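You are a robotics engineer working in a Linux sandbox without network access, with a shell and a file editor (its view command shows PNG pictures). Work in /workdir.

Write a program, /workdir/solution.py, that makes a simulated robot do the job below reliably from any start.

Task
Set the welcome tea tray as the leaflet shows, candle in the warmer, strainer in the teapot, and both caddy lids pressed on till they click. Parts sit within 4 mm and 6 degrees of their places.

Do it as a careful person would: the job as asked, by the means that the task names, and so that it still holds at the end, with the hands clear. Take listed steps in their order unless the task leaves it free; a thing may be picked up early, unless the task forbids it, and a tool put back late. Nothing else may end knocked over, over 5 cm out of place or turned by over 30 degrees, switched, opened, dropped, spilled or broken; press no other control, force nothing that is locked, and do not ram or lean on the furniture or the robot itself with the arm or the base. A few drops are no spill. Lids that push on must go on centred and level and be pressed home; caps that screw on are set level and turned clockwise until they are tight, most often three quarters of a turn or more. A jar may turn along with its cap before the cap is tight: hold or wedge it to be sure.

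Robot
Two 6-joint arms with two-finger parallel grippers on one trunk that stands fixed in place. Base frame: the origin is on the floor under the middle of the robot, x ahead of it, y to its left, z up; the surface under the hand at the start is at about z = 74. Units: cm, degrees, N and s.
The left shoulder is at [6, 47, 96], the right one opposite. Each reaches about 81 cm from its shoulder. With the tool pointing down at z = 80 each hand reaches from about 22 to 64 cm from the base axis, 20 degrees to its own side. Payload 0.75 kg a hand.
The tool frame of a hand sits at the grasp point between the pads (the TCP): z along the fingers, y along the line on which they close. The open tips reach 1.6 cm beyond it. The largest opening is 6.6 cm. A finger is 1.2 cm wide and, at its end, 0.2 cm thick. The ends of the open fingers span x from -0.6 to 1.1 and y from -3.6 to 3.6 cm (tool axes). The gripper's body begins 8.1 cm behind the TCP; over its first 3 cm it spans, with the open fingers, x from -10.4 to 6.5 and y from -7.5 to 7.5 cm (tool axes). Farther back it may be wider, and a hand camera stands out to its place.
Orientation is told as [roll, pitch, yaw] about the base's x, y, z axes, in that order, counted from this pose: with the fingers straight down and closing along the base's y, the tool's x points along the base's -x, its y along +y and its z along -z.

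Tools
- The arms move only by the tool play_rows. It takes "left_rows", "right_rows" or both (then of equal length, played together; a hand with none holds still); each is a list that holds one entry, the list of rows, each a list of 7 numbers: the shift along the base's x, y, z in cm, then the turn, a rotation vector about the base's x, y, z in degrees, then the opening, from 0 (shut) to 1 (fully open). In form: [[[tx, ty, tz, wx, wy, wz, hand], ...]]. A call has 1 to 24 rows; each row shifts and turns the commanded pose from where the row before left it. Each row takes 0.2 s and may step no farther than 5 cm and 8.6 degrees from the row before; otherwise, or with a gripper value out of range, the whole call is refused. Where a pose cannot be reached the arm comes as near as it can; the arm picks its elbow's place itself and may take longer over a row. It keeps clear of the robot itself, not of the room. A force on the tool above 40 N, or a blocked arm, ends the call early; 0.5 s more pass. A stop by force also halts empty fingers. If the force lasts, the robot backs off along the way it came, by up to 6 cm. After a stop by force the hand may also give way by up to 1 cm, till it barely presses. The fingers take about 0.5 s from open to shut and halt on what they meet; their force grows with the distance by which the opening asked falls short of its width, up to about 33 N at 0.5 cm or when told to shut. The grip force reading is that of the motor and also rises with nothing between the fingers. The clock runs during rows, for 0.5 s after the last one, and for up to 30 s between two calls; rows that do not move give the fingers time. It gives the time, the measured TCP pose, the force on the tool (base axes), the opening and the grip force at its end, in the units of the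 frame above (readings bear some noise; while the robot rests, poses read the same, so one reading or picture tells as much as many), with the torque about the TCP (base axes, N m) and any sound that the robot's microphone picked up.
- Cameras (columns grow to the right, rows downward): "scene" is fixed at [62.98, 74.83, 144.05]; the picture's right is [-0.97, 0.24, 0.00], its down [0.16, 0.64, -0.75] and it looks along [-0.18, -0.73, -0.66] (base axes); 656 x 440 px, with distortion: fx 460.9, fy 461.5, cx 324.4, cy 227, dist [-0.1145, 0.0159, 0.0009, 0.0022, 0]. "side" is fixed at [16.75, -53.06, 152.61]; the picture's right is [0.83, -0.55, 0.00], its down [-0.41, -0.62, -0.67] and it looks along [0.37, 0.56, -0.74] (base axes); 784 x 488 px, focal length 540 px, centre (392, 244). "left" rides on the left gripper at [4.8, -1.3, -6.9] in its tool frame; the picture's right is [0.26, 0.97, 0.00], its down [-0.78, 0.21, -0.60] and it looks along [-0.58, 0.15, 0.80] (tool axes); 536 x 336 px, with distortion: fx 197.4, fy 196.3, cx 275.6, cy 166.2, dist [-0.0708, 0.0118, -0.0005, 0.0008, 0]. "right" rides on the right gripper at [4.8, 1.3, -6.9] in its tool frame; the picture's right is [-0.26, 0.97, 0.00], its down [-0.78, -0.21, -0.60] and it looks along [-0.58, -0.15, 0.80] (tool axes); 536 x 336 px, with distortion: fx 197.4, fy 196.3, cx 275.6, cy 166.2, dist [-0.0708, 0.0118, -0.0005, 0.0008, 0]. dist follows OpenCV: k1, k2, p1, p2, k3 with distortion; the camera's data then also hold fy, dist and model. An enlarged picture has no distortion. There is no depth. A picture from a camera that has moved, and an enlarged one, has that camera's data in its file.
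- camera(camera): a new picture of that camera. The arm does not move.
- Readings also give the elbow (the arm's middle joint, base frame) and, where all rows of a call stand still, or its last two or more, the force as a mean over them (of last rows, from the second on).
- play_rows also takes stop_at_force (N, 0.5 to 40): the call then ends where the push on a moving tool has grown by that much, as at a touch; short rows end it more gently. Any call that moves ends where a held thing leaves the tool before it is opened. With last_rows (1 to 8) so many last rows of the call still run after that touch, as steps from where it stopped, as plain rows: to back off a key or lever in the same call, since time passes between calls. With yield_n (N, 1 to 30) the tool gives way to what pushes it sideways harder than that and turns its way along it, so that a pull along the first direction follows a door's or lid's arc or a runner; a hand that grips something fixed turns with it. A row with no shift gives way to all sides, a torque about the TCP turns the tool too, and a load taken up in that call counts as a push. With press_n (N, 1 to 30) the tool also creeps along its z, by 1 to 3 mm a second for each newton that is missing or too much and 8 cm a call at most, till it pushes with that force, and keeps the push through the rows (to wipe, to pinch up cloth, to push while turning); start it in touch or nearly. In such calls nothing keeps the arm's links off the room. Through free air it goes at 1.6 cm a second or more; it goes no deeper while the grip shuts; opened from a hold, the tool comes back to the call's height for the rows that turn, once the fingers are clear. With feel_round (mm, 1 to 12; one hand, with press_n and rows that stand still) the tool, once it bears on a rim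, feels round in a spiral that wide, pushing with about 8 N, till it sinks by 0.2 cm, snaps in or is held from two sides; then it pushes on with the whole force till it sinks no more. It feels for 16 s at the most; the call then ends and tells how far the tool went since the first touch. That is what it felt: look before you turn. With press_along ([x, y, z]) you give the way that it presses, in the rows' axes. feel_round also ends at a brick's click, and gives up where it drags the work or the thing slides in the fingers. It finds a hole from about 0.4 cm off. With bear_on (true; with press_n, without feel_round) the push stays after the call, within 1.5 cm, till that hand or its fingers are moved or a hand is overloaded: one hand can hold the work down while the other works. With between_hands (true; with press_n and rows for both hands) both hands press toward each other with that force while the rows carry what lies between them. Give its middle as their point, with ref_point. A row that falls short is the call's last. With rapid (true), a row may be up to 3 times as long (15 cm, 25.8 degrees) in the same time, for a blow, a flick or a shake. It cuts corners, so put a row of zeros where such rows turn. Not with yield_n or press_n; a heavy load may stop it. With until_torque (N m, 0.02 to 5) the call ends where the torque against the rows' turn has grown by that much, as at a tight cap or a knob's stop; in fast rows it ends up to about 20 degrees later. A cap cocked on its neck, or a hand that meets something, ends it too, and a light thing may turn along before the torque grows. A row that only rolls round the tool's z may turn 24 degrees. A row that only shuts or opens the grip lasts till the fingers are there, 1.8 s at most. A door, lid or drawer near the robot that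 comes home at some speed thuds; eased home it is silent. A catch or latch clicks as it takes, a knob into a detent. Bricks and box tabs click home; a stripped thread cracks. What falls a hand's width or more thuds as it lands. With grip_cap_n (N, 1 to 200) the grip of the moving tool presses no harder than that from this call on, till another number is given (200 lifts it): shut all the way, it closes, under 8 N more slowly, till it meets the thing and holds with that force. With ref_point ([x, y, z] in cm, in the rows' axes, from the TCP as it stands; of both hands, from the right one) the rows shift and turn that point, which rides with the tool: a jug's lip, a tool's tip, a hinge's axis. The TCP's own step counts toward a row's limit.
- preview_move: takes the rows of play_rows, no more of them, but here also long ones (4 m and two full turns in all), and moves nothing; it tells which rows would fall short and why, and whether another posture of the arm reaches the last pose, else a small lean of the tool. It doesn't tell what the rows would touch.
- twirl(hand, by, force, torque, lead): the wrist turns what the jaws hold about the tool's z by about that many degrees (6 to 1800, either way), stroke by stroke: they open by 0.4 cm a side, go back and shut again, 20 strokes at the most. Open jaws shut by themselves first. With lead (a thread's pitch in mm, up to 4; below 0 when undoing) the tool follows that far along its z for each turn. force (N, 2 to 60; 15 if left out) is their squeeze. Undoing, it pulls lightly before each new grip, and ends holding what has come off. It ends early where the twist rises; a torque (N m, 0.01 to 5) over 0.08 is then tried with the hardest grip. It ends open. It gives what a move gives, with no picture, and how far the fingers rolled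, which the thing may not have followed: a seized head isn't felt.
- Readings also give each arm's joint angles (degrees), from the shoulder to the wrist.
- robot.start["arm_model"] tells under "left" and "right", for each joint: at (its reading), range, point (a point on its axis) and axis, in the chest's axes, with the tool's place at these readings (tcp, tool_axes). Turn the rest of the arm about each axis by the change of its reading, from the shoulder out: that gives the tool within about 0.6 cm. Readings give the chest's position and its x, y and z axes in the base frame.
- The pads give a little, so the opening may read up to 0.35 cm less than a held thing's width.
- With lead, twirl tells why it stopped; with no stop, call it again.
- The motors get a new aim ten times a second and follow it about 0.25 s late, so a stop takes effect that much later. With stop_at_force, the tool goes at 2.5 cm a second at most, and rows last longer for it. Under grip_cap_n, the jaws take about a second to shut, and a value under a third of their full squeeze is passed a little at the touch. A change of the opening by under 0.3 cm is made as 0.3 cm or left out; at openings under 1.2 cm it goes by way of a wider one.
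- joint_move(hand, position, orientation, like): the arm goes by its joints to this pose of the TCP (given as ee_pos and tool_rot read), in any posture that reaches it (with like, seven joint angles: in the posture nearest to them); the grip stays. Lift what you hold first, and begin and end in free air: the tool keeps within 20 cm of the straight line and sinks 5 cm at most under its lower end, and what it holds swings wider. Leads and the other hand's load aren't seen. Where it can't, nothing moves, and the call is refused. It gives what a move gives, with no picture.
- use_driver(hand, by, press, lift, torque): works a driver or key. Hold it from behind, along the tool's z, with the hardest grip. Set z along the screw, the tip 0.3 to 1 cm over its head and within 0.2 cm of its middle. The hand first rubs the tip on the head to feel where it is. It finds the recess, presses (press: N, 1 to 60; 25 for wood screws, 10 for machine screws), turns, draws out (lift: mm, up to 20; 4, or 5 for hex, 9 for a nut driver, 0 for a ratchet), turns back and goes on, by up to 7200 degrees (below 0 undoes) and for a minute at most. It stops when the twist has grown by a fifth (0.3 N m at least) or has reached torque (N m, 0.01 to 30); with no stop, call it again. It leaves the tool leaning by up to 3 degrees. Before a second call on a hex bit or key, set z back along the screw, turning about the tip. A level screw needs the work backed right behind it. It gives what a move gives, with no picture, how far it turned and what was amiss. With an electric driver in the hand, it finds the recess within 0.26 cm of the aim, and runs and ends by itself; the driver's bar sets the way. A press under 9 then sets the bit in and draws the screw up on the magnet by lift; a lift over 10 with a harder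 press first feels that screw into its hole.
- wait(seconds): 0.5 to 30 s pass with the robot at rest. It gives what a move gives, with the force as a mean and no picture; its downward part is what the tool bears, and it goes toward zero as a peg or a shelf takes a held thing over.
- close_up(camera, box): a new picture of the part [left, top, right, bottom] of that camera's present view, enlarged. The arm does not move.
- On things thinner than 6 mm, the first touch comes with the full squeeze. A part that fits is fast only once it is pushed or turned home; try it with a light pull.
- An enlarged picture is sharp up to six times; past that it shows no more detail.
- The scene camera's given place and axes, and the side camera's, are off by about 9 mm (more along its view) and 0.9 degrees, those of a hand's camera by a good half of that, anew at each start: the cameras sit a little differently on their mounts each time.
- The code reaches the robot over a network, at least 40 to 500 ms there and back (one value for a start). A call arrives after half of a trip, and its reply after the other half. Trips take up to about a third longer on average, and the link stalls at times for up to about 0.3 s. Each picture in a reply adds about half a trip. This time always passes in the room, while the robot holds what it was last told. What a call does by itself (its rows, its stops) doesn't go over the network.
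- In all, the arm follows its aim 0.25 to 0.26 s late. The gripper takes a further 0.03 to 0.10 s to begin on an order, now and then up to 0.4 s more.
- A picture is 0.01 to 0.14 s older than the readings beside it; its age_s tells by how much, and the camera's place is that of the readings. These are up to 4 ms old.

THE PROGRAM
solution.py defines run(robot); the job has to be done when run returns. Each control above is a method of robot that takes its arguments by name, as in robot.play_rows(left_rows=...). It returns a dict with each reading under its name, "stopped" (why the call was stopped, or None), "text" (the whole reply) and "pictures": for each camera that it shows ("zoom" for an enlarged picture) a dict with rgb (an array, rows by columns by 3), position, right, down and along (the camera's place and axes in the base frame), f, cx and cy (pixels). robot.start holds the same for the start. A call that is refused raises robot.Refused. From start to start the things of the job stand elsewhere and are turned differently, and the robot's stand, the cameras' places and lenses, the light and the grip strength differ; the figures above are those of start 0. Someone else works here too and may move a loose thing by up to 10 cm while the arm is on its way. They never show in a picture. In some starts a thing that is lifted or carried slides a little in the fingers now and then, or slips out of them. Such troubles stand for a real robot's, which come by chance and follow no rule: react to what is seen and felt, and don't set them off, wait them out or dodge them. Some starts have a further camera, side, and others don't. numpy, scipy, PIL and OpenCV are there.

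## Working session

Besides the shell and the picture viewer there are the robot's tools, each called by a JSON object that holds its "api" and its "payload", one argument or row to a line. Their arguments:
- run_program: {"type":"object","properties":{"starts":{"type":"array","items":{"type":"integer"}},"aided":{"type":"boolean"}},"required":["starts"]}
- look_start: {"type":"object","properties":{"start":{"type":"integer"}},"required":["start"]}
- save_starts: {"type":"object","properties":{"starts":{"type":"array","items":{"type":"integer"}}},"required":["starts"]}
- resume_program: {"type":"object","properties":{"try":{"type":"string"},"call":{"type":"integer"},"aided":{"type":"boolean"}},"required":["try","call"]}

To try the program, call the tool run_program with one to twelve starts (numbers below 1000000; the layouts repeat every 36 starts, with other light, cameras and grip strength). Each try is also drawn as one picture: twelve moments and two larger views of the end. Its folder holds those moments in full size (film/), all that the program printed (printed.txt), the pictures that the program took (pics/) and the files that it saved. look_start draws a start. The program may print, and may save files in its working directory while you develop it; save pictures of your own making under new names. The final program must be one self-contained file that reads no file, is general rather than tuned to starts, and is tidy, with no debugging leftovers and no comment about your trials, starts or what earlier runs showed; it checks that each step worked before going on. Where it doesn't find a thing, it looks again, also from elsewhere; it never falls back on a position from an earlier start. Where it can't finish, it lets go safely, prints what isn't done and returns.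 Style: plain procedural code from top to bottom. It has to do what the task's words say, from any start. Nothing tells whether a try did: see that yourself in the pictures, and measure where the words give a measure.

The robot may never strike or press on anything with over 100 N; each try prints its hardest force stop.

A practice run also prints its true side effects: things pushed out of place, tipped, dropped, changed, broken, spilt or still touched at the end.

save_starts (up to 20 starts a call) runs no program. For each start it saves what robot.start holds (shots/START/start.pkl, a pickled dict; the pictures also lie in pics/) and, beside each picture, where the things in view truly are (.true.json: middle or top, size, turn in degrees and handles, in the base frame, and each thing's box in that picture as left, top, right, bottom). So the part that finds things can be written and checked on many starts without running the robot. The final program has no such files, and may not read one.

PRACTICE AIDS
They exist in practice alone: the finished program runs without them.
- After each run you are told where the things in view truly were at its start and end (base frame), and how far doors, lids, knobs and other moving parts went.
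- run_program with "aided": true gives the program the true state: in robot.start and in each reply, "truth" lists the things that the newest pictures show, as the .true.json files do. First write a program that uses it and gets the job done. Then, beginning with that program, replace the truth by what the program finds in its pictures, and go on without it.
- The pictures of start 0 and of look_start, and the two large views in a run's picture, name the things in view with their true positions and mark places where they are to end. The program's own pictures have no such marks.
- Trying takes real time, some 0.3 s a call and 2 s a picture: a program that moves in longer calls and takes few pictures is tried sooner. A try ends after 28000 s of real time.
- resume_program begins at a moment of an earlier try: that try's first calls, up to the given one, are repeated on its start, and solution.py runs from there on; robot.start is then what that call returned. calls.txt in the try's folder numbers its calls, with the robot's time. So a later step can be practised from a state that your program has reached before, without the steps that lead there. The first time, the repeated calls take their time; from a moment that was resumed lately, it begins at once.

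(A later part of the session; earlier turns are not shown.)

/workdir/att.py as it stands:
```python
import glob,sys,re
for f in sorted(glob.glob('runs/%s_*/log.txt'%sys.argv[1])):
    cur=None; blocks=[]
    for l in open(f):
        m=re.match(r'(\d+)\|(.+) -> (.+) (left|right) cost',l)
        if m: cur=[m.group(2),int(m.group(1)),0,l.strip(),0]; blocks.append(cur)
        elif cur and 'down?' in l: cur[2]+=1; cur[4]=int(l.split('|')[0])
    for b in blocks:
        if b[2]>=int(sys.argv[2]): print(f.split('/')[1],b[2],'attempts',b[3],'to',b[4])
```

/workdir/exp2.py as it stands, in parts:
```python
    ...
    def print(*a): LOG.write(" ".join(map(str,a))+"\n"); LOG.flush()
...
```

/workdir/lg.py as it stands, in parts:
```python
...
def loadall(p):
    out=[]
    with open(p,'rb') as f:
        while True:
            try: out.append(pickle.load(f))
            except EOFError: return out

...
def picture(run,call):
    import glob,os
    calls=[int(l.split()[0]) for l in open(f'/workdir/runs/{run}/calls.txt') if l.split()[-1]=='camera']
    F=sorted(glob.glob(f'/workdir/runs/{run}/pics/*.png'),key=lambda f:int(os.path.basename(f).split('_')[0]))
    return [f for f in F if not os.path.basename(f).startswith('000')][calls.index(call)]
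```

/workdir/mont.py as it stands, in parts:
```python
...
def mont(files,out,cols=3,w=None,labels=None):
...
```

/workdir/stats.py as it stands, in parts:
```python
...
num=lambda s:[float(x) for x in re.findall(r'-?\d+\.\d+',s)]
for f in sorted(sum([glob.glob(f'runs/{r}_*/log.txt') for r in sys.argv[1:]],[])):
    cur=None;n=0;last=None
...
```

View /workdir/runs/022_start282/film.png

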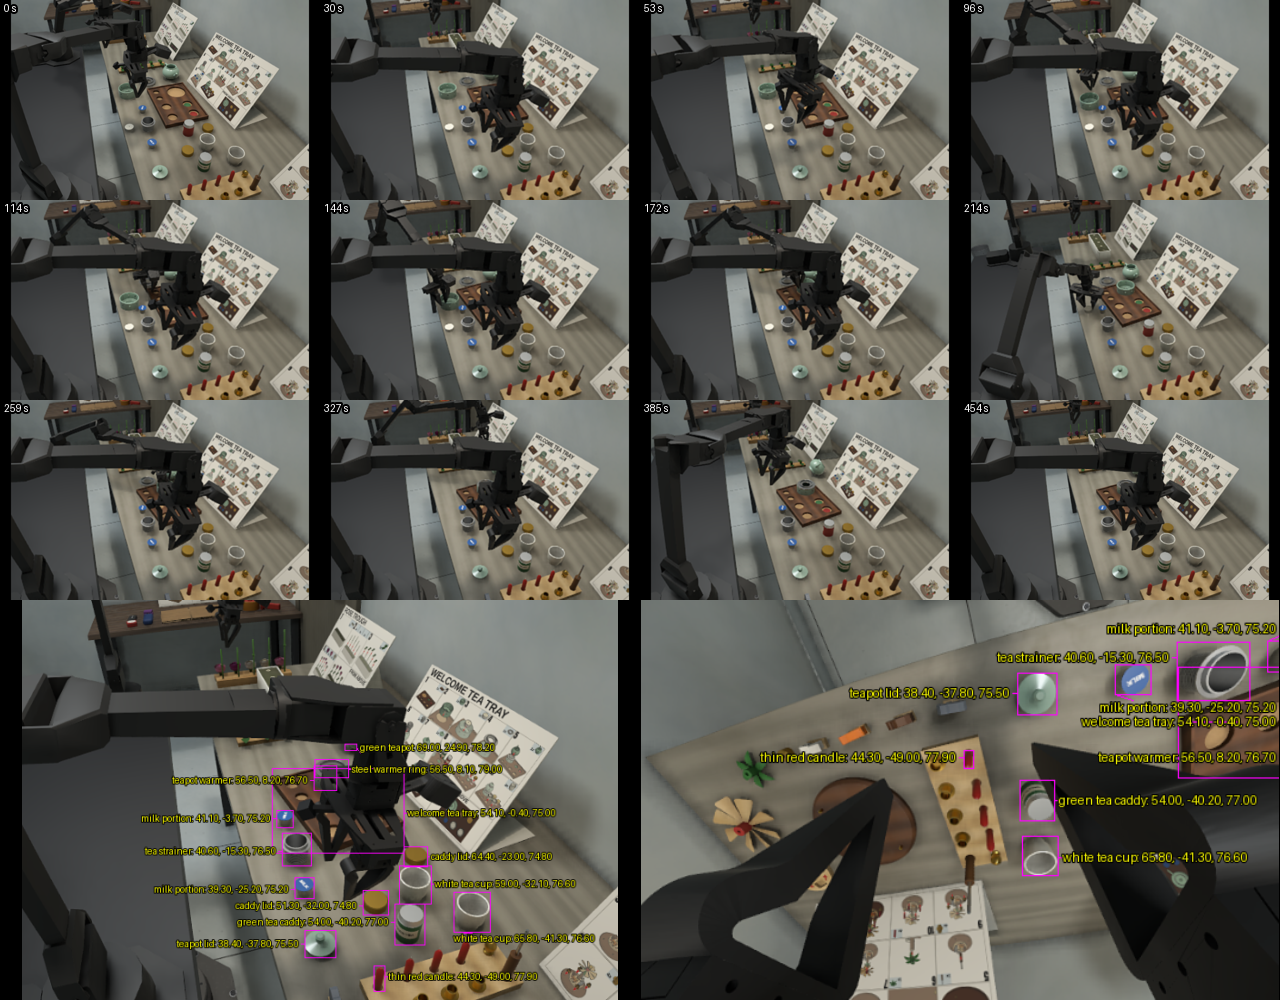

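```bash
cd /workdir && cat lg.py mont.py; ls runs/022_start282/pics | grep png | sed -n '48,70p' | tr '\n' ' '; sed -n '166,182p' runs/022_start282/calls.txt | cut -c1-200; grep -n "tray to" runs/022_start282/log.txt | cut -c1-200
```

```text
import pickle,sys,numpy as np
def loadall(p):
    out=[]
    with open(p,'rb') as f:
        while True:
            try: out.append(pickle.load(f))
            except EOFError: return out

def restore(run,call,D):
    """Loads the state of the look at this call into the namespace D; gives the view."""
    import glob,copy
    S=loadall(f'/workdir/runs/{run}/snaps.pkl')
    s=[v for v in S if v['call']==call][-1]
    w=[v for v in S if v['world'] and v['call']>=call][0]
    D['ARMS'].clear(); D['ARMS'].update(copy.deepcopy(s['arms'])); D['THINGS'].clear(); D['THINGS'].update(copy.deepcopy(s['things']))
    D['WORLD'].clear(); D['WORLD'].update(copy.deepcopy(w['world']))
    for t in D['THINGS'].values():
        for k,v in dict(lost=False,seat=None,clicked=False,askew=False).items(): t.setdefault(k,v)
        if 'rule' in t: t['rule']=D['Grip'](*t['rule'])
    f=picture(run,call)
    v=D['load'](f); v.update(hand=s['hand'],tool=s['tool']); D['prepare'](v); v['pose']=s['pose']; v['found']=s['found']; v['truth']=s['truth']; v['file']=f
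    return v


def picture(run,call):
    import glob,os
    calls=[int(l.split()[0]) for l in open(f'/workdir/runs/{run}/calls.txt') if l.split()[-1]=='camera']
    F=sorted(glob.glob(f'/workdir/runs/{run}/pics/*.png'),key=lambda f:int(os.path.basename(f).split('_')[0]))
    return [f for f in F if not os.path.basename(f).startswith('000')][calls.index(call)]
import sys
from PIL import Image, ImageDraw
def mont(files,out,cols=3,w=None,labels=None):
    ims=[Image.open(f).convert('RGB') if isinstance(f,str) else f for f in files]
    if w: ims=[i.resize((w,int(i.height*w/i.width)),Image.LANCZOS) for i in ims]
    W=max(i.width for i in ims);H=max(i.height for i in ims)
    rows=(len(ims)+cols-1)//cols
    M=Image.new('RGB',(W*cols,H*rows))
    d=ImageDraw.Draw(M)
    for k,i in enumerate(ims):
        M.paste(i,((k%cols)*W,(k//cols)*H))
        l=labels[k] if labels else (files[k] if isinstance(files[k],str) else str(k))
        d.text(((k%cols)*W+3,(k//cols)*H+3),l,fill=(255,255,0))
    M.save(out)
if __name__=='__main__':
    mont(sys.argv[4:],sys.argv[1],int(sys.argv[2]),int(sys.argv[3]) or None)
181_left.png 184_left.png 189_left.png 192_left.png 195_left.png 200_left.png 209_left.png 211_left.png 213_left.png 217_left.png 219_left.png 221_left.png 223_left.png 226_left.png 228_left.png 230_left.png 232_right.png 234_right.png 236_right.png 239_right.png 241_right.png 243_right.png 245_right.png 166 313.1 s play_rows
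167 314.7 s play_rows
168 316.2 s play_rows
169 316.5 s camera
170 318.4 s play_rows
171 320.5 s play_rows
172 323.3 s play_rows
173 324.7 s wait
174 326.8 s play_rows
175 327.9 s joint_move
176 330.5 s play_rows
177 330.8 s camera
178 334.5 s play_rows
179 334.9 s camera
180 339.7 s play_rows
181 340.0 s camera
182 344.6 s play_rows
1:30|tray to [-2.00  3.46  0.00 -0.00  0.00  8.00] ['teapot'] []
2:30|tray to [-3.46  2.00  0.00 -0.00  0.00  8.00] ['warmer'] [('warmer', np.float64(7.2124444234483285))]
14:45|tray to [-3.45  2.01  0.01  0.02 -0.00  7.96] [] []
```

```bash
cd /workdir && python3 -c "
from lg import *; from mont import *
mont([picture('022_start282',c) for c in (169,177,179,181)],'pics/m.png',2,700)"
```

```text
(no output)
```

View /workdir/pics/m.png

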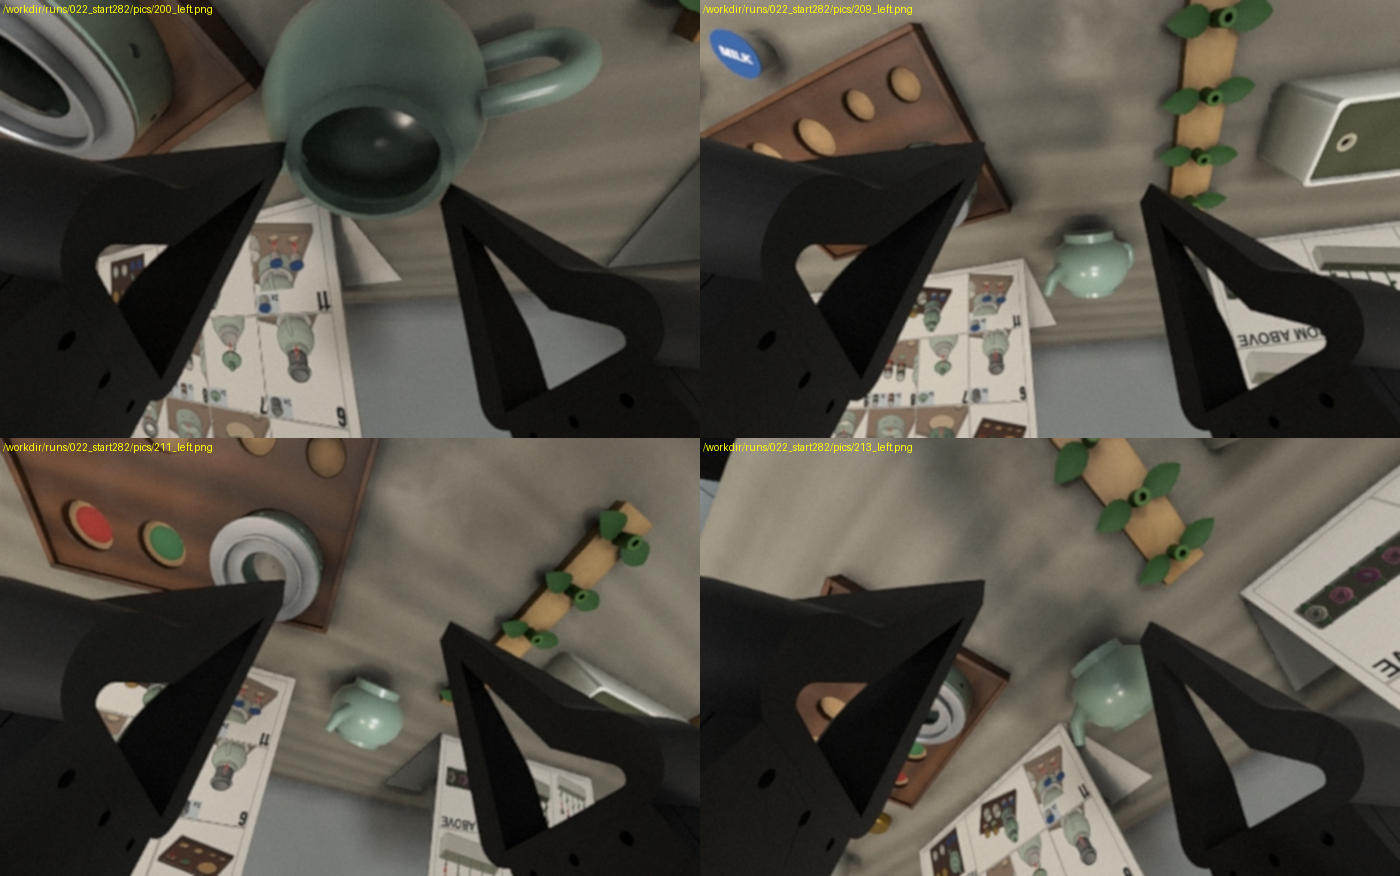

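```bash
cd /workdir && python3 -c "
from lg import *
np.set_printoptions(precision=2,suppress=True,linewidth=200)
M=loadall('runs/022_start282/moves.pkl')
for m in M:
    if 168<=m['call']<=173:
        r=m['r']; print(m['call'],m['name'],r['t'],r['left_ee_pos'],r['left_tool_rot'],'w',r['left_width'],'gf',r['left_grip_force'],'F',r['left_contact_force'],r['left_joint angles'],r.get('heard'))
        if m['call'] in (171,172): print(np.array(m['k']['left_rows'][0]))
"; grep -h "left the tool" runs/*/printed.txt | wc -l; for f in runs/0[12]*/log.txt; do grep -B3 "TROUBLE.*left the tool" $f | grep "set down\|grip miss" | tail -3 | sed "s|^|$f |" | cut -c1-120; done
```

```text
168 play_rows 316.2 [64.39, 21.02, 82.54] [0.5, -17.8, -35.8] w 6.59 gf 0.1 F [-16.4, 4.7, 0.8] [22.9, 57.2, 0.0, 43.7, 3.9, 61.7, -14.2] None
170 play_rows 318.4 [64.48, 20.97, 82.72] [0.5, -18.1, -35.8] w 5.9 gf 33.2 F [3.7, -2.0, 4.9] [22.9, 57.2, 0.0, 43.4, 3.9, 61.7, -14.2] None
171 play_rows 320.5 [64.06, 21.26, 83.65] [0.1, -16.7, -35.7] w 5.9 gf 33.7 F [6.2, -3.3, -7.2] [22.8, 56.4, 0.0, 42.9, 4.0, 64.4, -14.2] None
[[ 0.06 -0.02  0.34 -0.1  -0.23  0.03  0.  ]
 [ 0.13 -0.05  0.85 -0.26 -0.57  0.07  0.  ]
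 [ 0.05 -0.02  1.31 -0.16 -0.35  0.04  0.  ]
 [-0.03  0.01  0.76 -0.    0.    0.    0.  ]
 [-0.01  0.01  0.35 -0.    0.    0.    0.  ]
 [-0.    0.    0.1   0.   -0.    0.    0.  ]]
172 play_rows 323.3 [61.04, 20.93, 92.7] [-0.2, -15.1, -20.3] w 0.0 gf 24.4 F [9.2, -3.6, 1.1] [25.8, 46.0, 0.0, 45.0, -1.2, 74.0, 5.6] None
[[-0.09  0.02  0.11  0.09  0.27 -0.04  0.  ]
 [-0.09  0.04  1.72 -0.    0.    0.01  0.  ]
 [-0.14  0.06  2.75 -0.    0.    0.01  0.  ]
 [-1.12  0.25  2.63  0.33  1.02  0.92  0.  ]
 [-0.73 -0.64  0.93 -0.22  0.69  5.95  0.  ]
 [-1.29 -0.12 -0.34  0.21  1.35  5.9   0.  ]
 [-1.38 -0.07 -0.05  0.08  0.77  6.03  0.  ]
 [-1.45 -0.   -0.3   0.07  0.49  6.06  0.  ]
 [-1.45  0.02 -2.72  0.03  0.22  6.07  0.  ]
 [-1.6   0.14 -0.96 -0.03 -0.06  6.08  0.  ]
 [-1.68  0.24 -0.43 -0.1  -0.34  6.07  0.  ]
 [-1.75  0.33 -0.36 -0.2  -0.61  6.04  0.  ]
 [-1.77  0.4  -1.05 -0.31 -0.86  5.9   0.  ]
 [-1.26  0.31 -1.77 -0.31 -0.75  4.16  0.  ]
 [-0.79  0.22 -0.53 -0.22 -0.5   2.47  0.  ]
 [-0.37  0.11 -0.19 -0.11 -0.25  1.15  0.  ]
 [-0.11  0.03 -0.06 -0.04 -0.07  0.34  0.  ]]
173 wait 324.7 [60.9, 21.03, 92.68] [0.0, -14.6, -20.3] w 0.0 gf 23.9 F [-8.0, 2.8, -2.8] [25.8, 46.0, 0.0, 45.0, -1.4, 74.5, 5.6] None
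17
runs/014_start75/log.txt 161|   grip miss [-0.05 -0.04 -0.12] width 4.73
runs/014_start85/log.txt 216|   grip miss [0.10 0.04 0.20] width 5.68
runs/014_start85/log.txt 217|  set down cup 2 cup 2 [46.03 -7.49 74.74]
runs/015_start119/log.txt 332|   grip miss [ 0.07  0.05 -0.00] width 5.58
runs/015_start119/log.txt 333|  set down cup 1 cup 1 [52.50  0.50 74.70]
runs/015_start130/log.txt 183|   grip miss [ 0.01 -0.04 -0.11] width 4.81
runs/015_start130/log.txt 184|  set down strainer strainer [59.31 10.25 82.53]
runs/015_start143/log.txt 171|   grip miss [0.09 0.10 0.15] width 5.86
runs/015_start143/log.txt 172|  set down teapot teapot [47.66 -8.49 79.13]
runs/017_start4/log.txt 107|   grip miss [-0.07  0.13 -0.05] width 4.79
runs/017_start4/log.txt 129|   grip miss [-0.05 -0.01 -0.09] width 4.75
runs/017_start4/log.txt 130|  set down strainer None [ 31.50 -29.00  74.00] lean 0
runs/018_start161/log.txt 208|   grip miss [-0.06 -0.04 -0.07] width 4.26
runs/018_start161/log.txt 209|  set down green green [59.96 -0.18 74.74] lean 0
runs/019_start186/log.txt 97|  set down ring ring [59.17 13.03 78.26] lean 0
runs/019_start186/log.txt 375|   grip miss [0.06 0.00 0.08] width 5.57
runs/019_start186/log.txt 376|  set down cup 1 cup 1 [49.21  4.44 74.73] lean 0
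runs/019_start189/log.txt 239|  set down red red [60.47  2.90 74.72] lean 0
runs/019_start189/log.txt 369|   grip miss [ 0.01 -0.02  0.09] width 5.58
runs/019_start189/log.txt 370|  set down cup 1 cup 1 [49.82 10.57 74.71] lean 0
runs/019_start199/log.txt 232|   grip miss [-0.13  0.02  0.05] width 5.95
runs/019_start199/log.txt 233|  set down teapot teapot [ 59.33 -12.48  79.05] lean 0
runs/020_start235/log.txt 288|   grip miss [ 0.11 -0.08 -0.09] width 4.25
runs/020_start235/log.txt 289|  set down red red [52.41 10.69 74.69] lean 0
runs/021_start224/log.txt 123|  set down ring ring [58.05  9.69 78.23] lean 0
runs/021_start224/log.txt 320|   grip miss [0.02 0.09 0.12] width 4.26
runs/021_start224/log.txt 321|  set down red caddy red caddy [60.35 -8.42 74.75] lean 0
runs/022_start282/log.txt 170|   grip miss [ 0.14 -0.01  0.06] width 5.9
runs/022_start282/log.txt 171|  set down teapot None [47.50 23.50 74.00] lean 0
```

```bash
cd /workdir && export OMP_NUM_THREADS=1 && cat > carry.py <<'E'
# height of each carry over the table: greatest and mean, and its length and time
import sys,glob,re,collections
from lg import *
np.set_printoptions(precision=1,suppress=True,linewidth=220)
out=collections.defaultdict(list)
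for f in sorted(sum([glob.glob(f'runs/{r}_*/log.txt') for r in sys.argv[1:]],[])):
    M={m['call']:m for m in loadall(f.replace('log.txt','moves.pkl'))}
    L=[l.rstrip().split('|',1) for l in open(f) if re.match(r'\d+\|',l)]
    g=None
    for i,(c,t) in enumerate(L):
        c=int(c)
        m=re.match(r'(.+) -> (.+) (left|right) cost',t)
        if m: name,hand=m[1],m[3]; g=None
        if 'grip miss' in t: g=c
        if t.startswith('  set down') and g and c==g+1:
            z0=M[g]['r'][hand+'_ee_pos'][2]; P=[np.array(M[c]['r'][hand+'_ee_pos'])]; k=c+1; slip=''
            while k in M and M[k]['name']=='play_rows' and hand+'_rows' in M[k]['k']:
                for row in M[k]['k'][hand+'_rows'][0]: P.append(P[-1]+row[:3])
                if M[k]['r']['stopped']: slip=' SLIP '+M[k]['r']['stopped'][:18]+' at %s'%(np.array(M[k]['r'][hand+'_ee_pos'])-(0,0,z0)); break
                k+=1
            P=np.array(P); h=P[:,2]-z0
            kind=name.split()[-1] if 'caddy' in name else name.split()[0]
            out[kind+('~' if 'None' in t else '')].append((h.max(),h.mean(),np.linalg.norm(np.diff(P[:,:2],axis=0),axis=1).sum(),len(P)*.2,h[-1]))
            if slip: print(f.split('/')[1],name,slip,'of',len(P),'rows; heights',h[:10])
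for k,v in sorted(out.items()):
    v=np.array(v); print('%-10s'%k,len(v),'max h',np.percentile(v[:,0],[10,50,90,100]),'mean h',np.percentile(v[:,1],[10,50,90]),'len',np.percentile(v[:,2],[10,50,90]),'time',np.percentile(v[:,3],[50,90]),'end h',np.median(v[:,4]).round(1))
E
python3 carry.py 018 019 020 021 022
```

```text
018_start161 green  SLIP stopped in row 7 ( at [ 42.4 -20.8   3.9] of 17 rows; heights [1.9 2.5 2.7 3.1 3.1 3.3 4.2 5.  4.7 4. ]
019_start186 ring  SLIP stopped in row 1 ( at [43.8 28.7  2.2] of 15 rows; heights [2.  2.6 3.9 4.1 3.9 3.5 4.8 6.1 6.6 6.6]
019_start186 cup 1  SLIP stopped in row 8 ( at [49.3 -7.7  4.2] of 15 rows; heights [1.6 1.9 2.3 3.6 4.3 4.3 3.3 3.1 2.9 2.9]
019_start189 ring  SLIP stopped in row 8 ( at [49.  23.   7.4] of 14 rows; heights [2.  1.5 1.7 4.  3.5 4.6 7.5 6.6 6.6 6.6]
019_start189 red  SLIP stopped in row 11  at [ 38.9 -15.6   2.7] of 18 rows; heights [1.9 2.3 2.5 2.9 2.9 3.3 2.7 2.3 2.3 2.3]
019_start189 cup 1  SLIP stopped in row 7 ( at [52.4 -8.8  3.3] of 17 rows; heights [1.7 2.1 2.7 2.4 1.8 1.8 1.9 4.5 3.6 3.6]
019_start199 teapot  SLIP stopped in row 11  at [ 58.6 -12.5   7.5] of 12 rows; heights [1.7 2.2 3.6 4.3 5.2 6.9 7.  7.  7.  6.5]
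020_start235 red  SLIP stopped in row 7 ( at [50.4 10.9  4.4] of 11 rows; heights [1.8 1.8 2.  3.6 3.4 2.9 2.9 2.8 2.3 1.6]
021_start224 ring  SLIP stopped in row 6 ( at [53.2 17.9  7.9] of 13 rows; heights [1.9 2.4 3.7 3.1 5.7 6.7 6.7 6.7 6.3 5.8]
021_start224 red caddy  SLIP stopped in row 6 ( at [ 34.9 -12.4   7.9] of 25 rows; heights [2.  2.6 4.3 6.9 7.  7.  7.  7.  7.  7.1]
022_start282 teapot  SLIP stopped in row 7 ( at [61.  20.9 10. ] of 18 rows; heights [0.9 1.  2.8 5.5 8.1 9.1 8.7 8.7 8.4 5.7]
caddy      47 max h [ 3.4  4.2  5.5 14.6] mean h [2.3 3.1 4.1] len [14.5 29.1 38.5] time [4.4 6.2] end h 2.1
caddy~     6 max h [ 4.2  5.3 13.4 14.1] mean h [2.8 3.6 5.7] len [13.3 32.2 42.7] time [5.4 6.6] end h 0.6
candle     51 max h [ 6.5  6.8  7.3 11.1] mean h [3.8 4.1 4.5] len [18.2 23.9 31.4] time [3.2 4.8] end h 2.3
candle~    19 max h [ 1.9  2.1  5.2 10.5] mean h [1.2 1.8 3.7] len [ 0.8 12.  33.3] time [2.  5.8] end h 1.0
cap        95 max h [ 8.5  9.1 10.1 14.9] mean h [4.9 5.8 6.7] len [20.9 32.3 41.9] time [4.4 6.6] end h 7.8
cap~       3 max h [2.5 4.1 5.5 5.9] mean h [1.8 2.4 2.6] len [17.8 26.8 32. ] time [2.8 3.8] end h 0.1
cup        97 max h [ 3.2  3.8  6.4 10.3] mean h [1.9 2.5 3.3] len [18.2 29.2 37.9] time [3.2 3.8] end h 1.5
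cup~       17 max h [ 2.   2.1 12.8 13.3] mean h [1.5 2.  4.7] len [ 0.4 22.2 54.1] time [2.6 5.8] end h 0.6
green      34 max h [ 4.2  4.7  5.4 17. ] mean h [2.9 3.3 3.8] len [22.4 30.7 40.5] time [4.5 6.6] end h 2.2
green~     3 max h [1.7 2.  3.7 4.2] mean h [1.1 1.8 2.6] len [ 3.8  4.7 21.6] time [1.8 2.8] end h 0.9
lid        50 max h [14.6 15.4 16.  17. ] mean h [ 8.8  9.7 10.4] len [21.2 28.  36.3] time [3.4 4.4] end h 13.7
lid~       8 max h [3.8 4.7 9.7 9.9] mean h [2.4 2.7 4.2] len [20.4 22.8 33. ] time [2.7 5. ] end h 0.1
milk       98 max h [ 3.4  5.3 10.1 14.3] mean h [2.2 3.2 5.1] len [16.9 28.2 42.8] time [3.4 6.6] end h 1.8
milk~      31 max h [0.  2.2 7.4 7.9] mean h [0.  1.6 3.4] len [ 0.  23.5 36.8] time [2.6 4.8] end h 0.5
red        27 max h [3.4 4.  5.6 7. ] mean h [2.3 2.8 3.6] len [17.6 27.4 35. ] time [3.  5.6] end h 1.9
red~       3 max h [ 5.9 12.9 13.3 13.4] mean h [3.1 5.7 5.9] len [41.7 43.2 43.5] time [4.2 4.4] end h 0.4
ring       53 max h [6.4 6.7 7.3 7.7] mean h [4.5 5.  5.2] len [13.8 17.9 23.9] time [2.8 3.2] end h 5.8
ring~      1 max h [7. 7. 7. 7.] mean h [4. 4. 4.] len [32. 32. 32.] time [3.6 3.6] end h 0.5
strainer   51 max h [13.9 14.2 14.8 15.8] mean h [ 8.6  9.2 10.2] len [17.9 24.9 34.4] time [3.2 4.2] end h 13.4
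teapot     49 max h [ 7.7  8.8  9.6 10.1] mean h [5.6 6.7 7.4] len [17.6 19.9 24. ] time [6.6 7. ] end h 6.2
teapot~    13 max h [ 7.4  8.9 11.3 11.8] mean h [1.9 3.8 5.3] len [12.6 19.2 24.4] time [3.6 5. ] end h 0.0
warmer     51 max h [ 3.6  3.9  5.  10.5] mean h [3.  3.2 3.8] len [20.9 24.6 28.8] time [3.2 4.6] end h 2.7
warmer~    2 max h [3.5 5.6 7.6 8.1] mean h [2.1 3.6 5. ] len [23.8 28.1 32.5] time [4.7 6.2] end h -0.2
```

```bash
cd /workdir && cat src/f_find.py; cat dev.py | head -60; cat t_fall2.py | head -40
```

```text
# ------------------------------------------------------------------ finding things afresh

AREA = np.array([(22.0, -60.0), (88.0, 52.0)])
# The circles (radius, height) by which a kind of thing is spotted.
CIRCLES = {"warmer": [(4.59, 4.2), (4.24, 4.2)], "teapot": [(3.0, 7.4), (2.56, 7.4)],
           "ring": [(4.6, 0.9), (1.98, 0.9)], "cup": [(2.89, 5.1), (2.59, 5.1)], "strainer": [(3.0, 4.2), (2.19, 5.1)],
           "caddy": [(1.99, 6.0)], "lid": [(2.7, 0.9)], "cap": [(2.3, 1.6)], "milk": [(1.82, 2.5)],
           "candle": [(1.89, 1.6)]}
# Where on a thing to take its colour (radius, height), and that colour beside the table's, in logarithms:
# red less green, blue less green, brightness.
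COLOURS = {"warmer": ([(1, 0.4), (3, 0.8), (4.59, 2), (4.22, 3)], (-0.16, -0.01, -0.1)),
           "teapot": ([(4.66, 4.75), (4.15, 5.82), (2.8, 7.4)], (-0.17, 0.0, 0.1)),
           "ring": ([(2.5, 0.87), (4, 0.87)], (-0.04, 0.09, 0.1)),
           "cup": ([(2.75, 5.2), (2.78, 3.5), (2.55, 4.4)], (-0.03, 0.05, 0.25)),
           "strainer": ([(2.35, 2), (2.3, 5), (2.75, 4.18), (2.19, 4)], (-0.03, 0.09, 0.1)),
           "green caddy": ([(2.19, 0.7), (2.19, 4.1)], (-0.4, -0.26, -0.9)),
           "red caddy": ([(2.19, 0.7), (2.19, 4.1)], (0.7, 0.0, -0.9)),
           "lid": ([(1.7, 1.31), (2.3, 1.13)], (-0.17, 0.01, 0.25)),
           "cap": ([(0.8, 1.6), (1.7, 1.6)], (0.17, -0.62, -0.2)),
           "milk": ([(1.2, 2.5), (1.5, 2.5)], (-0.4, 0.5, -0.15)),
           "candle": ([(0.8, 1.6), (1.4, 1.6)], (-0.02, 0.04, 0.55))}


def grid(area, cell, height):
    x, y = np.meshgrid(np.arange(area[0, 0], area[1, 0], cell), np.arange(area[0, 1], area[1, 1], cell), indexing="ij")
    return np.stack([x, y, np.full_like(x, height)], -1).astype(np.float32)


def colours_at(view, points):
    """Colours beside the table's, and which of the points are in sight."""
    pixels = project(view, points)
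    r, g, b = np.moveaxis(np.log(lookup(view["rgb"], pixels) + np.float32(8)), -1, 0)
    colours = np.stack([r - g, b - g, (r + g + b) / 3], -1) - ARMS[view["hand"]].get("table", 0)
    return colours, in_sight(view, points, pixels)


def learn_table_colour(hand, views):
    ARMS[hand]["table"] = 0
    samples = [colours_at(view, grid(np.array([(30, -42), (72, 42)]), 1.0, TABLE)) for view in views]
    ARMS[hand]["table"] = np.median(np.vstack([colours[seen] for colours, seen in samples]), 0)


@functools.cache
def tray_templates():
    x, y = np.mgrid[-19:19.1:0.8, -19:19.1:0.8] - 0.1
    templates = []
    for yaw in range(0, 360, 6):
        u, v = np.moveaxis(np.stack([x, y], -1) @ rot("z", yaw)[:2, :2], -1, 0)
        out = np.maximum(abs(u) - TRAY_HALF[0], abs(v) - TRAY_HALF[1])
        floor = np.any([np.hypot(u - a, v - b) < r for name, (a, b, r) in RECESSES.items()
                        if KINDS[name] != "caddy"], 0)
        wood, cork = (out < 0) - 1.5 * ((out > 0) & (out < 2.5)), (out < 0) * (floor - 0.25)
        templates.append((yaw, np.dstack([wood, 2 * cork]).astype(np.float32) / float((out < 0).sum())))
    return templates


def spot_tray(view):
    """The likeliest pose of the tray in this view, by its brown wood and the cork in its recesses, and a score."""
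    points = grid(AREA + [(-19, -19), (19, 19)], 0.8, TABLE + TRAY_DECK)
    colours, seen = colours_at(view, points)
    wood = np.clip(colours[..., 0] / 0.07 - 0.8, 0, 1) * seen
    cork = wood * np.clip(colours[..., 2] / 0.2 + 1.6, 0, 1)
    image, best = np.dstack([wood - 0.4 * seen, cork]).astype(np.float32), (-1, None)
    for yaw, template in tray_templates():
        _, score, _, (j, i) = cv2.minMaxLoc(cv2.matchTemplate(image, template, cv2.TM_CCORR))
        if score > best[0]:
            best = score, upright(*points[i + 24, j + 24, :2], yaw=yaw)
    return best


def edge_field(views, points):
    """Edge directions in a level plane as doubled angles, summed over the views, and how many views see each point."""
    field, count = np.zeros(points.shape[:2] + (2,), np.float32), np.zeros(points.shape[:2], np.float32)
    for view in views:
        pixels = project(view, points)
        steep = unit(view["pose"][:3, 3].astype(np.float32) - points)[..., 2]
        seen = cv2.erode(in_sight(view, points, pixels).astype(np.float32), np.ones((3, 3))) * steep ** 2
        image = cv2.GaussianBlur(lookup(view["log"], pixels), (0, 0), 0.6)
        gx, gy = cv2.Sobel(image, -1, 0, 1) / 8, cv2.Sobel(image, -1, 1, 0) / 8
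        xx, yy, xy = (np.einsum("ijk,ijk->ij", a, b) for a, b in ((gx, gx), (gy, gy), (gx, gy)))
        field += np.dstack([xx - yy, 2 * xy]) * (seen / (xx + yy + 0.035 ** 2))[..., None]
        count += seen
    return field, count


def circle_spots(views, kinds, area, floor, cell=0.22):
    """For each kind the places, best first, where the views show its circles."""
    fields, spots = {}, {}
    for kind in kinds:
        score = 0
        for radius, height in CIRCLES[kind]:
            points = grid(area, cell, floor + height)
            if height not in fields:
                fields[height] = edge_field(views, points)
            field, count = fields[height]
            x, y = np.mgrid[-25:26, -25:26] * cell
            band, angle = np.exp(-0.5 * ((np.hypot(x, y) - radius) / 0.12) ** 2), 2 * np.arctan2(y, x)
            band /= band.sum()
            match = sum(cv2.filter2D(field[..., k], -1, band * wave(angle)) for k, wave in enumerate((np.cos, np.sin)))
            score = score + match / (cv2.filter2D(count, -1, band) + 0.25) / len(CIRCLES[kind])
        peaks = np.argwhere((score == cv2.dilate(score, np.ones((9, 9)))) & (score > 0.15))
        peaks = sorted(peaks, key=lambda peak: -score[tuple(peak)])[:14]
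        spots[kind] = [(float(score[tuple(peak)]), points[tuple(peak)][:2]) for peak in peaks]
    return spots


def colour_match(views, thing):
    """From 1 where the thing's place has its colour down to 0."""
    probes, colour = COLOURS.get(thing["name"]) or COLOURS[thing["kind"]]
    points = np.vstack([circle(0, 0, z, r, 0.5)[0] for r, z in probes])
    points, taken = apply(thing["pose"], points), []
    for view in views:
        colours, seen = colours_at(view, points)
        if seen.any():
            taken.append(colours[seen][~hidden(points[seen], view["pose"][:3, 3], [thing])])
    if sum(map(len, taken)) < 5:
        return 0.0
    miss = np.vstack(taken) - colour
    tolerance = 0.045 + 0.3 * np.hypot(*colour[:2])
    return float(np.exp(-0.5 * ((miss[:, :2] ** 2).sum(1) / tolerance ** 2 + (miss[:, 2] / 0.5) ** 2)).mean())


def teapot_turn(views, T):
    """T turned so that handle and spout lie where the views show green and their edges."""
    middles = np.vstack([along(np.array(a), np.array(b), 0.3) for tube in TUBES for a, b in zip(tube, tube[1:])])
    middles = middles[abs(middles[:, 0]) > 5.2]
    turns = T @ pose(rot("z", np.arange(0, 360, 2.0)))
    points, score = apply(turns, np.c_[middles[:, 0], np.zeros(len(middles)), middles[:, 1]]), 0
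    for view in views:
        colours, seen = colours_at(view, points)
        green = np.exp(-0.5 * ((colours[..., :2] - COLOURS["teapot"][1][:2]) ** 2).sum(-1) / 0.07 ** 2)
        score = score + np.where(seen, green, 0.4).mean(1)
    return turns[np.argmax(score)]


def overlaps(thing, others):
    own = section(thing["kind"])[:, 0].max()
    for other in others:
        if other["kind"] == "tray":
            local = apply(inverse(other["pose"]), thing["pose"][:3, 3])
            if local[2] < 0.3 and (abs(local[:2]) < np.add(TRAY_HALF, own - 0.8)).all():
                return True
        elif np.hypot(*(middle_of(thing) - middle_of(other))[:2]) < own + section(other["kind"])[:, 0].max() - 0.9:
            return True
    return False


def spot_things(views, names, area=AREA, floor=TABLE):
    """Looks for these things standing on a level. Gives the poses of those that the views show."""
    spots, guesses = circle_spots(views, {KINDS[name] for name in names}, area, floor), []
    others = [thing for thing in standing() if thing["name"] not in names and not thing["lost"]]
    for name in names:
        for score, (x, y) in spots[KINDS[name]]:
            guess = {"name": name, "kind": KINDS[name], "pose": upright(x, y, floor)}
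            if not overlaps(guess, others):
                guesses.append((score * colour_match(views, guess) ** 0.5, guess))
    chosen = {}
    for score, guess in sorted(guesses, key=lambda pair: -pair[0]):
        if score > 0.17 and guess["name"] not in chosen and not overlaps(guess, chosen.values()):
            chosen[guess["name"]] = dict(guess, score=score)
    if "teapot" in chosen:
        chosen["teapot"]["pose"] = teapot_turn(views, chosen["teapot"]["pose"])
    return chosen


def spot_fallen(views, thing, area, cell=7.0):
    """Poses, best first, at which the views show the outline of this thing on its side or on its head."""
    kind, others = thing["kind"], [other for other in standing(thing) if not other["lost"]]
    tray, shifts = THINGS["tray"]["pose"], grid(np.array([(-1, -1), (1, 1)]) * cell / 2, 0.5, 0).reshape(-1, 3)
    found = []
    for floor in (TABLE, TABLE + TRAY_DECK):
        for place in grid(area + cell / 2, cell, floor).reshape(-1, 3):
            on_tray = (abs(apply(inverse(tray), place + shifts)[:, :2]) < TRAY_HALF).all(1)
            able = (on_tray == (floor > TABLE)) & (place[0] + shifts[:, 0] > WORLD["front"])
            free = shifts[able & (room(place + shifts + 2 * UP, others, 2.0, SOLID) > 1.0)]
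            points = place + free[::4] + 2 * UP
            eyes = [view["pose"][:3, 3] for view in views if len(points)]
            sights = [(in_sight(view, points, project(view, points)) & ~hidden(points, eye, others)).sum()
                      / np.linalg.norm(eye - place) for view, eye in zip(views, eyes)]
            seen = [views[k] for k in np.argsort(sights)[-3:] if sights[k] > 0]
            for slant in LEANS[kind] if seen else ():
                for yaw in range(0, 360, 15) if slant < 180 else (0,):
                    guess = {"kind": kind, "pose": resting(kind, place, slant, yaw)}
                    scores = sum(outline_scores(view, guess, free) - 0.3 for view in seen) / (len(seen) + 0.5)
                    found.append((scores.max(), dict(guess, pose=shifted(guess["pose"], free[scores.argmax()]))))
    chosen = []
    for _, guess in sorted(found, key=lambda pair: -pair[0])[:60]:
        if all(np.linalg.norm((guess["pose"] - other["pose"])[:3, 2:] * (3, 1)) > 2 for other in chosen):
            chosen.append(guess)
    return chosen[:6]


def map_clutter(views):
    """Marks where something other than the job's things stands: no view shows bare table there."""
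    points = grid(AREA, 0.5, TABLE)
    bare, seen_by = np.zeros(points.shape[:2]), np.zeros(points.shape[:2])
    for view in views:
        colours, seen = colours_at(view, points)
        seen &= unit(view["pose"][:3, 3] - points)[..., 2] > 0.5
        bare += seen & (np.hypot(colours[..., 0], colours[..., 1]) < 0.06) & (abs(colours[..., 2] + 0.2) < 0.5)
        seen_by += seen
    taken = bare < 0.12 * seen_by + 0.5
    front = np.argmax((~taken).mean(1) > 0.4)
    for thing in standing():
        local = apply(inverse(thing["pose"]), points)
        taken &= np.min([distance(thing["kind"], local + UP * z) for z in np.arange(0.3, 8)], 0) > 1.3
        if thing["kind"] != "tray":
            taken &= np.hypot(local[..., 0], local[..., 1]) > min(extent(thing["kind"])[0], 5)
    taken[:front + 3] = False
    taken = cv2.morphologyEx(taken.astype(np.uint8), cv2.MORPH_OPEN, np.ones((2, 2), np.uint8))
    taken = cv2.morphologyEx(taken, cv2.MORPH_CLOSE, np.ones((5, 5), np.uint8))
    WORLD.update(clutter=cv2.distanceTransform(1 - taken, cv2.DIST_L2, 5) * 0.5 - 0.5, front=float(points[front, 0, 0]))
import glob,json,pickle,time,os,sys
for _f in sorted(glob.glob('/workdir/src/[a-y]_*.py')): exec(compile(open(_f).read(),_f,'exec'))
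from mont import mont
from PIL import Image
np.set_printoptions(precision=2,suppress=True,linewidth=220)
KIND={'welcome tea tray':'tray','teapot warmer':'warmer','warmer candle':'candle','steel warmer ring':'ring','green teapot':'teapot','tea strainer':'strainer','teapot lid':'lid','white tea cup':'cup','milk portion':'milk','green tea caddy':'caddy','red tea caddy':'caddy','caddy lid':'cap'}
def load_pic(path):
    d=json.load(open(path[:-4]+'.json')); d['rgb']=cv2.imread(path)[:,:,::-1].copy(); return d
def load(path): return make_view(load_pic(path))
def from_truth(L):
    out=[]
    for t in L:
        if t['name'] not in KIND: continue
        k=KIND[t['name']]; x,y,z=t['centre']; T=upright(x,y,t['foot_top_z'][0],t['yaw'])
        if k=='teapot': T[:3,3]-=T[:3,0]*0.5
        nm=t['name'].split()[0]+' caddy' if k=='caddy' else k
        if k in('cup','milk','cap'): nm+=' %d'%(1+sum(o['kind']==k for o in out))
        out.append(dict(kind=k,name=nm,pose=T))
    return out
def truth(s):
    from lay import things
    return from_truth(things(s%36))
def draw(view,things,zoom=2,crop=None,dots=True):
    im=cv2.resize(view['rgb'],None,fx=zoom,fy=zoom,interpolation=cv2.INTER_CUBIC)
    for t in things:
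        P,N=outline(view,t,things,5 if dots else 4)
        if not len(P): continue
        for u in (project(view,P)+.5)*zoom-.5: cv2.circle(im,(int(u[0]*16),int(u[1]*16)),12,(255,0,255),-1,cv2.LINE_AA,4)
    if crop is not None: im=im[int(crop[1]*zoom):int(crop[3]*zoom),int(crop[0]*zoom):int(crop[2]*zoom)]
    return Image.fromarray(im)
ON=[.1,.1,.02,.05,.05,.01]

LOG=[]
def note(*a): LOG.append('['+' '.join(map(str,a)).strip()+']')
def snapshot(v): pass
from dev import *
import dev; from lg import *
D=vars(dev)
for run,calls,name,at in (('017_start1',[92],'cap 1',(31.6,-2.9)),('017_start2',[132],'cap 1',(27.8,7.9)),('017_start0',[92],'cap 1',(38,-1)),('017_start0',[122,124,126],'strainer',(34.9,16.8)),('017_start1',[142,144],'milk 1',(26.4,.3))):
    views=[restore(run,c,D) for c in calls]; t=THINGS[name]; t.update(pose=upright(*at),lost=True,dropped=True,seat=None)
    area=np.clip(t['pose'][:2,3]+[(-16,-16),(16,16)],*np.maximum(AREA,(WORLD['front']-2,-np.inf))); LOG.clear()
    ok=recognise(views,t,area,.54); print(run,name,'front',WORLD['front'],ok,middle_of(t),'lean %.0f'%lean(t['pose']),t['askew'],[l for l in LOG if 'flip' in l])
```

```bash
cd /workdir && export OMP_NUM_THREADS=1 && python3 stats.py 022 | head -22 | cut -c1-230; python3 att.py 022 3; grep -h "TROUBLE\|LOST" runs/022_*/log.txt | cut -c1-120; grep -B8 "TROUBLE" runs/022_start253/log.txt | cut -c1-150
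```

```text
warmer    attempts [1, 1, 1, 1, 1, 2, 2, 2, 2, 4, 4, 4] 
    level min 0.75 askew-level max 0.02 off max 0.15 askew z [-0.15 -0.04] lean max 0.7 | in hand [0.64 0.68 0.73] locate [0.62 0.68 0.72] width [0.31 0.45] sprang [0.26 0.15 0.31]
candle    attempts [1, 1, 1, 1, 1, 1, 2, 2, 2, 2, 3, 4] 
    level min 0.62 askew-level max 0.12 off max 0.10 askew z [-0.23  0.15] lean max 5.9 | in hand [0.61 0.68 0.78] locate [0.58 0.6  0.67] width [3.65 3.7 ] sprang [0.23 0.27 0.34]
ring      attempts [1, 1, 1, 1, 1, 1, 1, 2, 2, 2, 3, 3] 
    level min 0.55 askew-level max 0.03 off max 0.18 askew z [0.06 0.16] lean max 1.1 | in hand [0.6  0.66 0.73] locate [0.13 0.62 0.69] width [0.19 0.26] sprang [0.1  0.29 0.17]
teapot    attempts [1, 1, 1, 1, 1, 1, 1, 1, 1, 3, 4] 
    level min 0.36 askew-level max 0.35 off max 0.29 askew z [-0.03  0.37] lean max 0.9 | in hand [0.64 0.67 0.72] locate [0.63 0.65 0.75] width [0.   5.96] sprang [0.38 0.18 0.46]
strainer  attempts [1, 1, 1, 1, 1, 1, 1, 1, 1, 1, 1, 1, 1, 1, 1, 3] 
    level min 0.66 askew-level max 0.03 off max 0.34 askew z [-0.1   0.08] lean max 0.8 | in hand [0.59 0.65 0.73] locate [0.55 0.69 0.77] width [4.73 4.81] sprang [0.51 0.17 0.48]
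lid       attempts [1, 1, 1, 1, 1, 1, 1, 1, 1, 1, 1, 1, 2, 2, 2, 2, 2, 2, 3, 3, 3, 3, 3, 3, 3, 4, 4, 5, 5, 6, 6, 6, 6, 7] 
    level min 0.61 askew-level max 0.05 off max 0.23 askew z [-0.17  0.19] lean max 1.6 | in hand [0.63 0.7  0.78] locate [0.04 0.69 0.76] width [1.45 4.29] sprang [0.34 0.14 0.62]
cap       attempts [1, 1, 1, 1, 1, 1, 1, 1, 1, 1, 1, 1, 1, 1, 1, 1, 1, 1, 1, 1, 1, 2] 
    level min 0.69 askew-level max 0.08 off max 0.15 askew z [0.11 0.26] lean max 1.0 | in hand [0.72 0.79 0.84] locate [0.09 0.76 0.81] width [4.62 4.7 ] sprang [1.   0.19 0.9 ]
cup       attempts [1, 1, 1, 1, 1, 1, 1, 1, 1, 1, 1, 1, 1, 1, 1, 1, 1, 1, 1, 1, 1, 2] 
    level min 0.77 askew-level max 0.06 off max 0.13 askew z [-0.1   0.03] lean max 0.8 | in hand [0.61 0.72 0.79] locate [0.6  0.73 0.81] width [5.52 5.65] sprang [0.23 0.2  0.17]
milk      attempts [1, 1, 1, 1, 1, 1, 1, 1, 1, 1, 1, 1, 1, 1, 1, 1, 1, 1, 1, 1, 1, 2, 5] 
    level min 0.42 askew-level max 0.35 off max 0.35 askew z [0.02 0.35] lean max 11.2 | in hand [0.55 0.73 0.81] locate [0.44 0.71 0.77] width [3.1  3.25] sprang [0.18 0.42 0.27]
start253 cap 2 right tilt 39.0 cost 3.7 10:F14 d0.1 18:F21 d0.0 25:F27 d0.2
start253 cap 1 right tilt 27.0 cost 2.1 10:F15 d0.1 18:F21 d0.1!
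start258 cap 1 right tilt 42.0 cost 4.1 10:F11 d0.1 18:F19 d0.2 25:F25 d0.3!
start258 cap 2 right tilt 27.0 cost 2.2 10:F13 d0.1 18:F18 d0.1!
022_start258 5 attempts 323|milk 2 -> milk 1 left cost 1.6 tilt 12 spot False to 371
022_start263 3 attempts 85|ring -> ring left cost 2.3 tilt 15 spot False to 118
022_start267 4 attempts 30|warmer -> warmer left cost 1.9 tilt 9 spot False to 67
022_start267 4 attempts 70|candle -> candle left cost 5.0 tilt 12 spot False to 112
022_start267 4 attempts 135|teapot -> teapot left cost 3.5 tilt 24 spot False to 174
022_start267 5 attempts 233|green caddy -> green caddy right cost 3.9 tilt 42 spot False to 277
022_start271 4 attempts 64|warmer -> warmer left cost 3.7 tilt 27 spot False to 101
022_start271 3 attempts 127|ring -> ring left cost 4.0 tilt 27 spot False to 162
022_start273 4 attempts 49|warmer -> warmer left cost 2.4 tilt 15 spot False to 85
022_start273 3 attempts 88|candle -> candle left cost 6.5 tilt 15 spot False to 119
022_start278 3 attempts 142|strainer -> strainer right cost 5.4 tilt 48 spot False to 172
022_start284 4 attempts 251|green caddy -> green caddy right cost 1.6 tilt 12 spot False to 283
022_start285 3 attempts 153|teapot -> teapot left cost 2.2 tilt 21 spot False to 180
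022_start285 3 attempts 244|green caddy -> green caddy right cost 2.1 tilt 18 spot False to 275
263|TROUBLE the right arm was stopped in row 5 (right hand): the force on the tool passed its limit at 40 N (the reading
265|   LOST cap 1 0.05 155
265|TROUBLE the cap 1 is not where it was
282|   LOST red caddy 0.04 108
282|TROUBLE the red caddy is not where it was
75|   LOST ring 0.14 364
75|TROUBLE the ring is not where it was
118|TROUBLE the grip on the teapot failed
172|TROUBLE the left arm was stopped in row 7 (left hand): the held thing left the tool; the commanded pose is now the m
32|   LOST tray 0.16 88
32|TROUBLE the tray is not where it was
253|   let go level 0.82 [0.08 0.05 0.14] askew 0.82 [0.04 0.01 0.18] lean 0.3 turn 0.0
253|   seat cap 1 lost False
253|press cap 2 right tilt 39.0 cost 3.7
255|   locate 0.81 [-0.02 -0.01  0.02  0.01  0.00  0.00]
260|   push 10 [-6.1, -7.1, 14.5] drift [0.11 0.09 0.24] dq [ 0.02  0.75 -1.43  0.12  1.19  0.10] []
261|   push 18 [16.1, 15.0, 20.6] drift [ 0.03 -0.02  0.26] dq [-0.05  0.25 -0.51  0.31  0.82  0.32] []
262|   push 25 [15.3, 12.6, 27.2] drift [-0.03 -0.16  0.26] dq [-0.20  0.24 -0.71  0.87  1.53  0.29] []
263|      >> stopped in row 5 (right hand): the force on the tool passed its limit at 40 N (the readings are from after the stop); the commanded pose 
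263|TROUBLE the right arm was stopped in row 5 (right hand): the force on the tool passed its limit at 40 N (the readings are from after the stop); th
```

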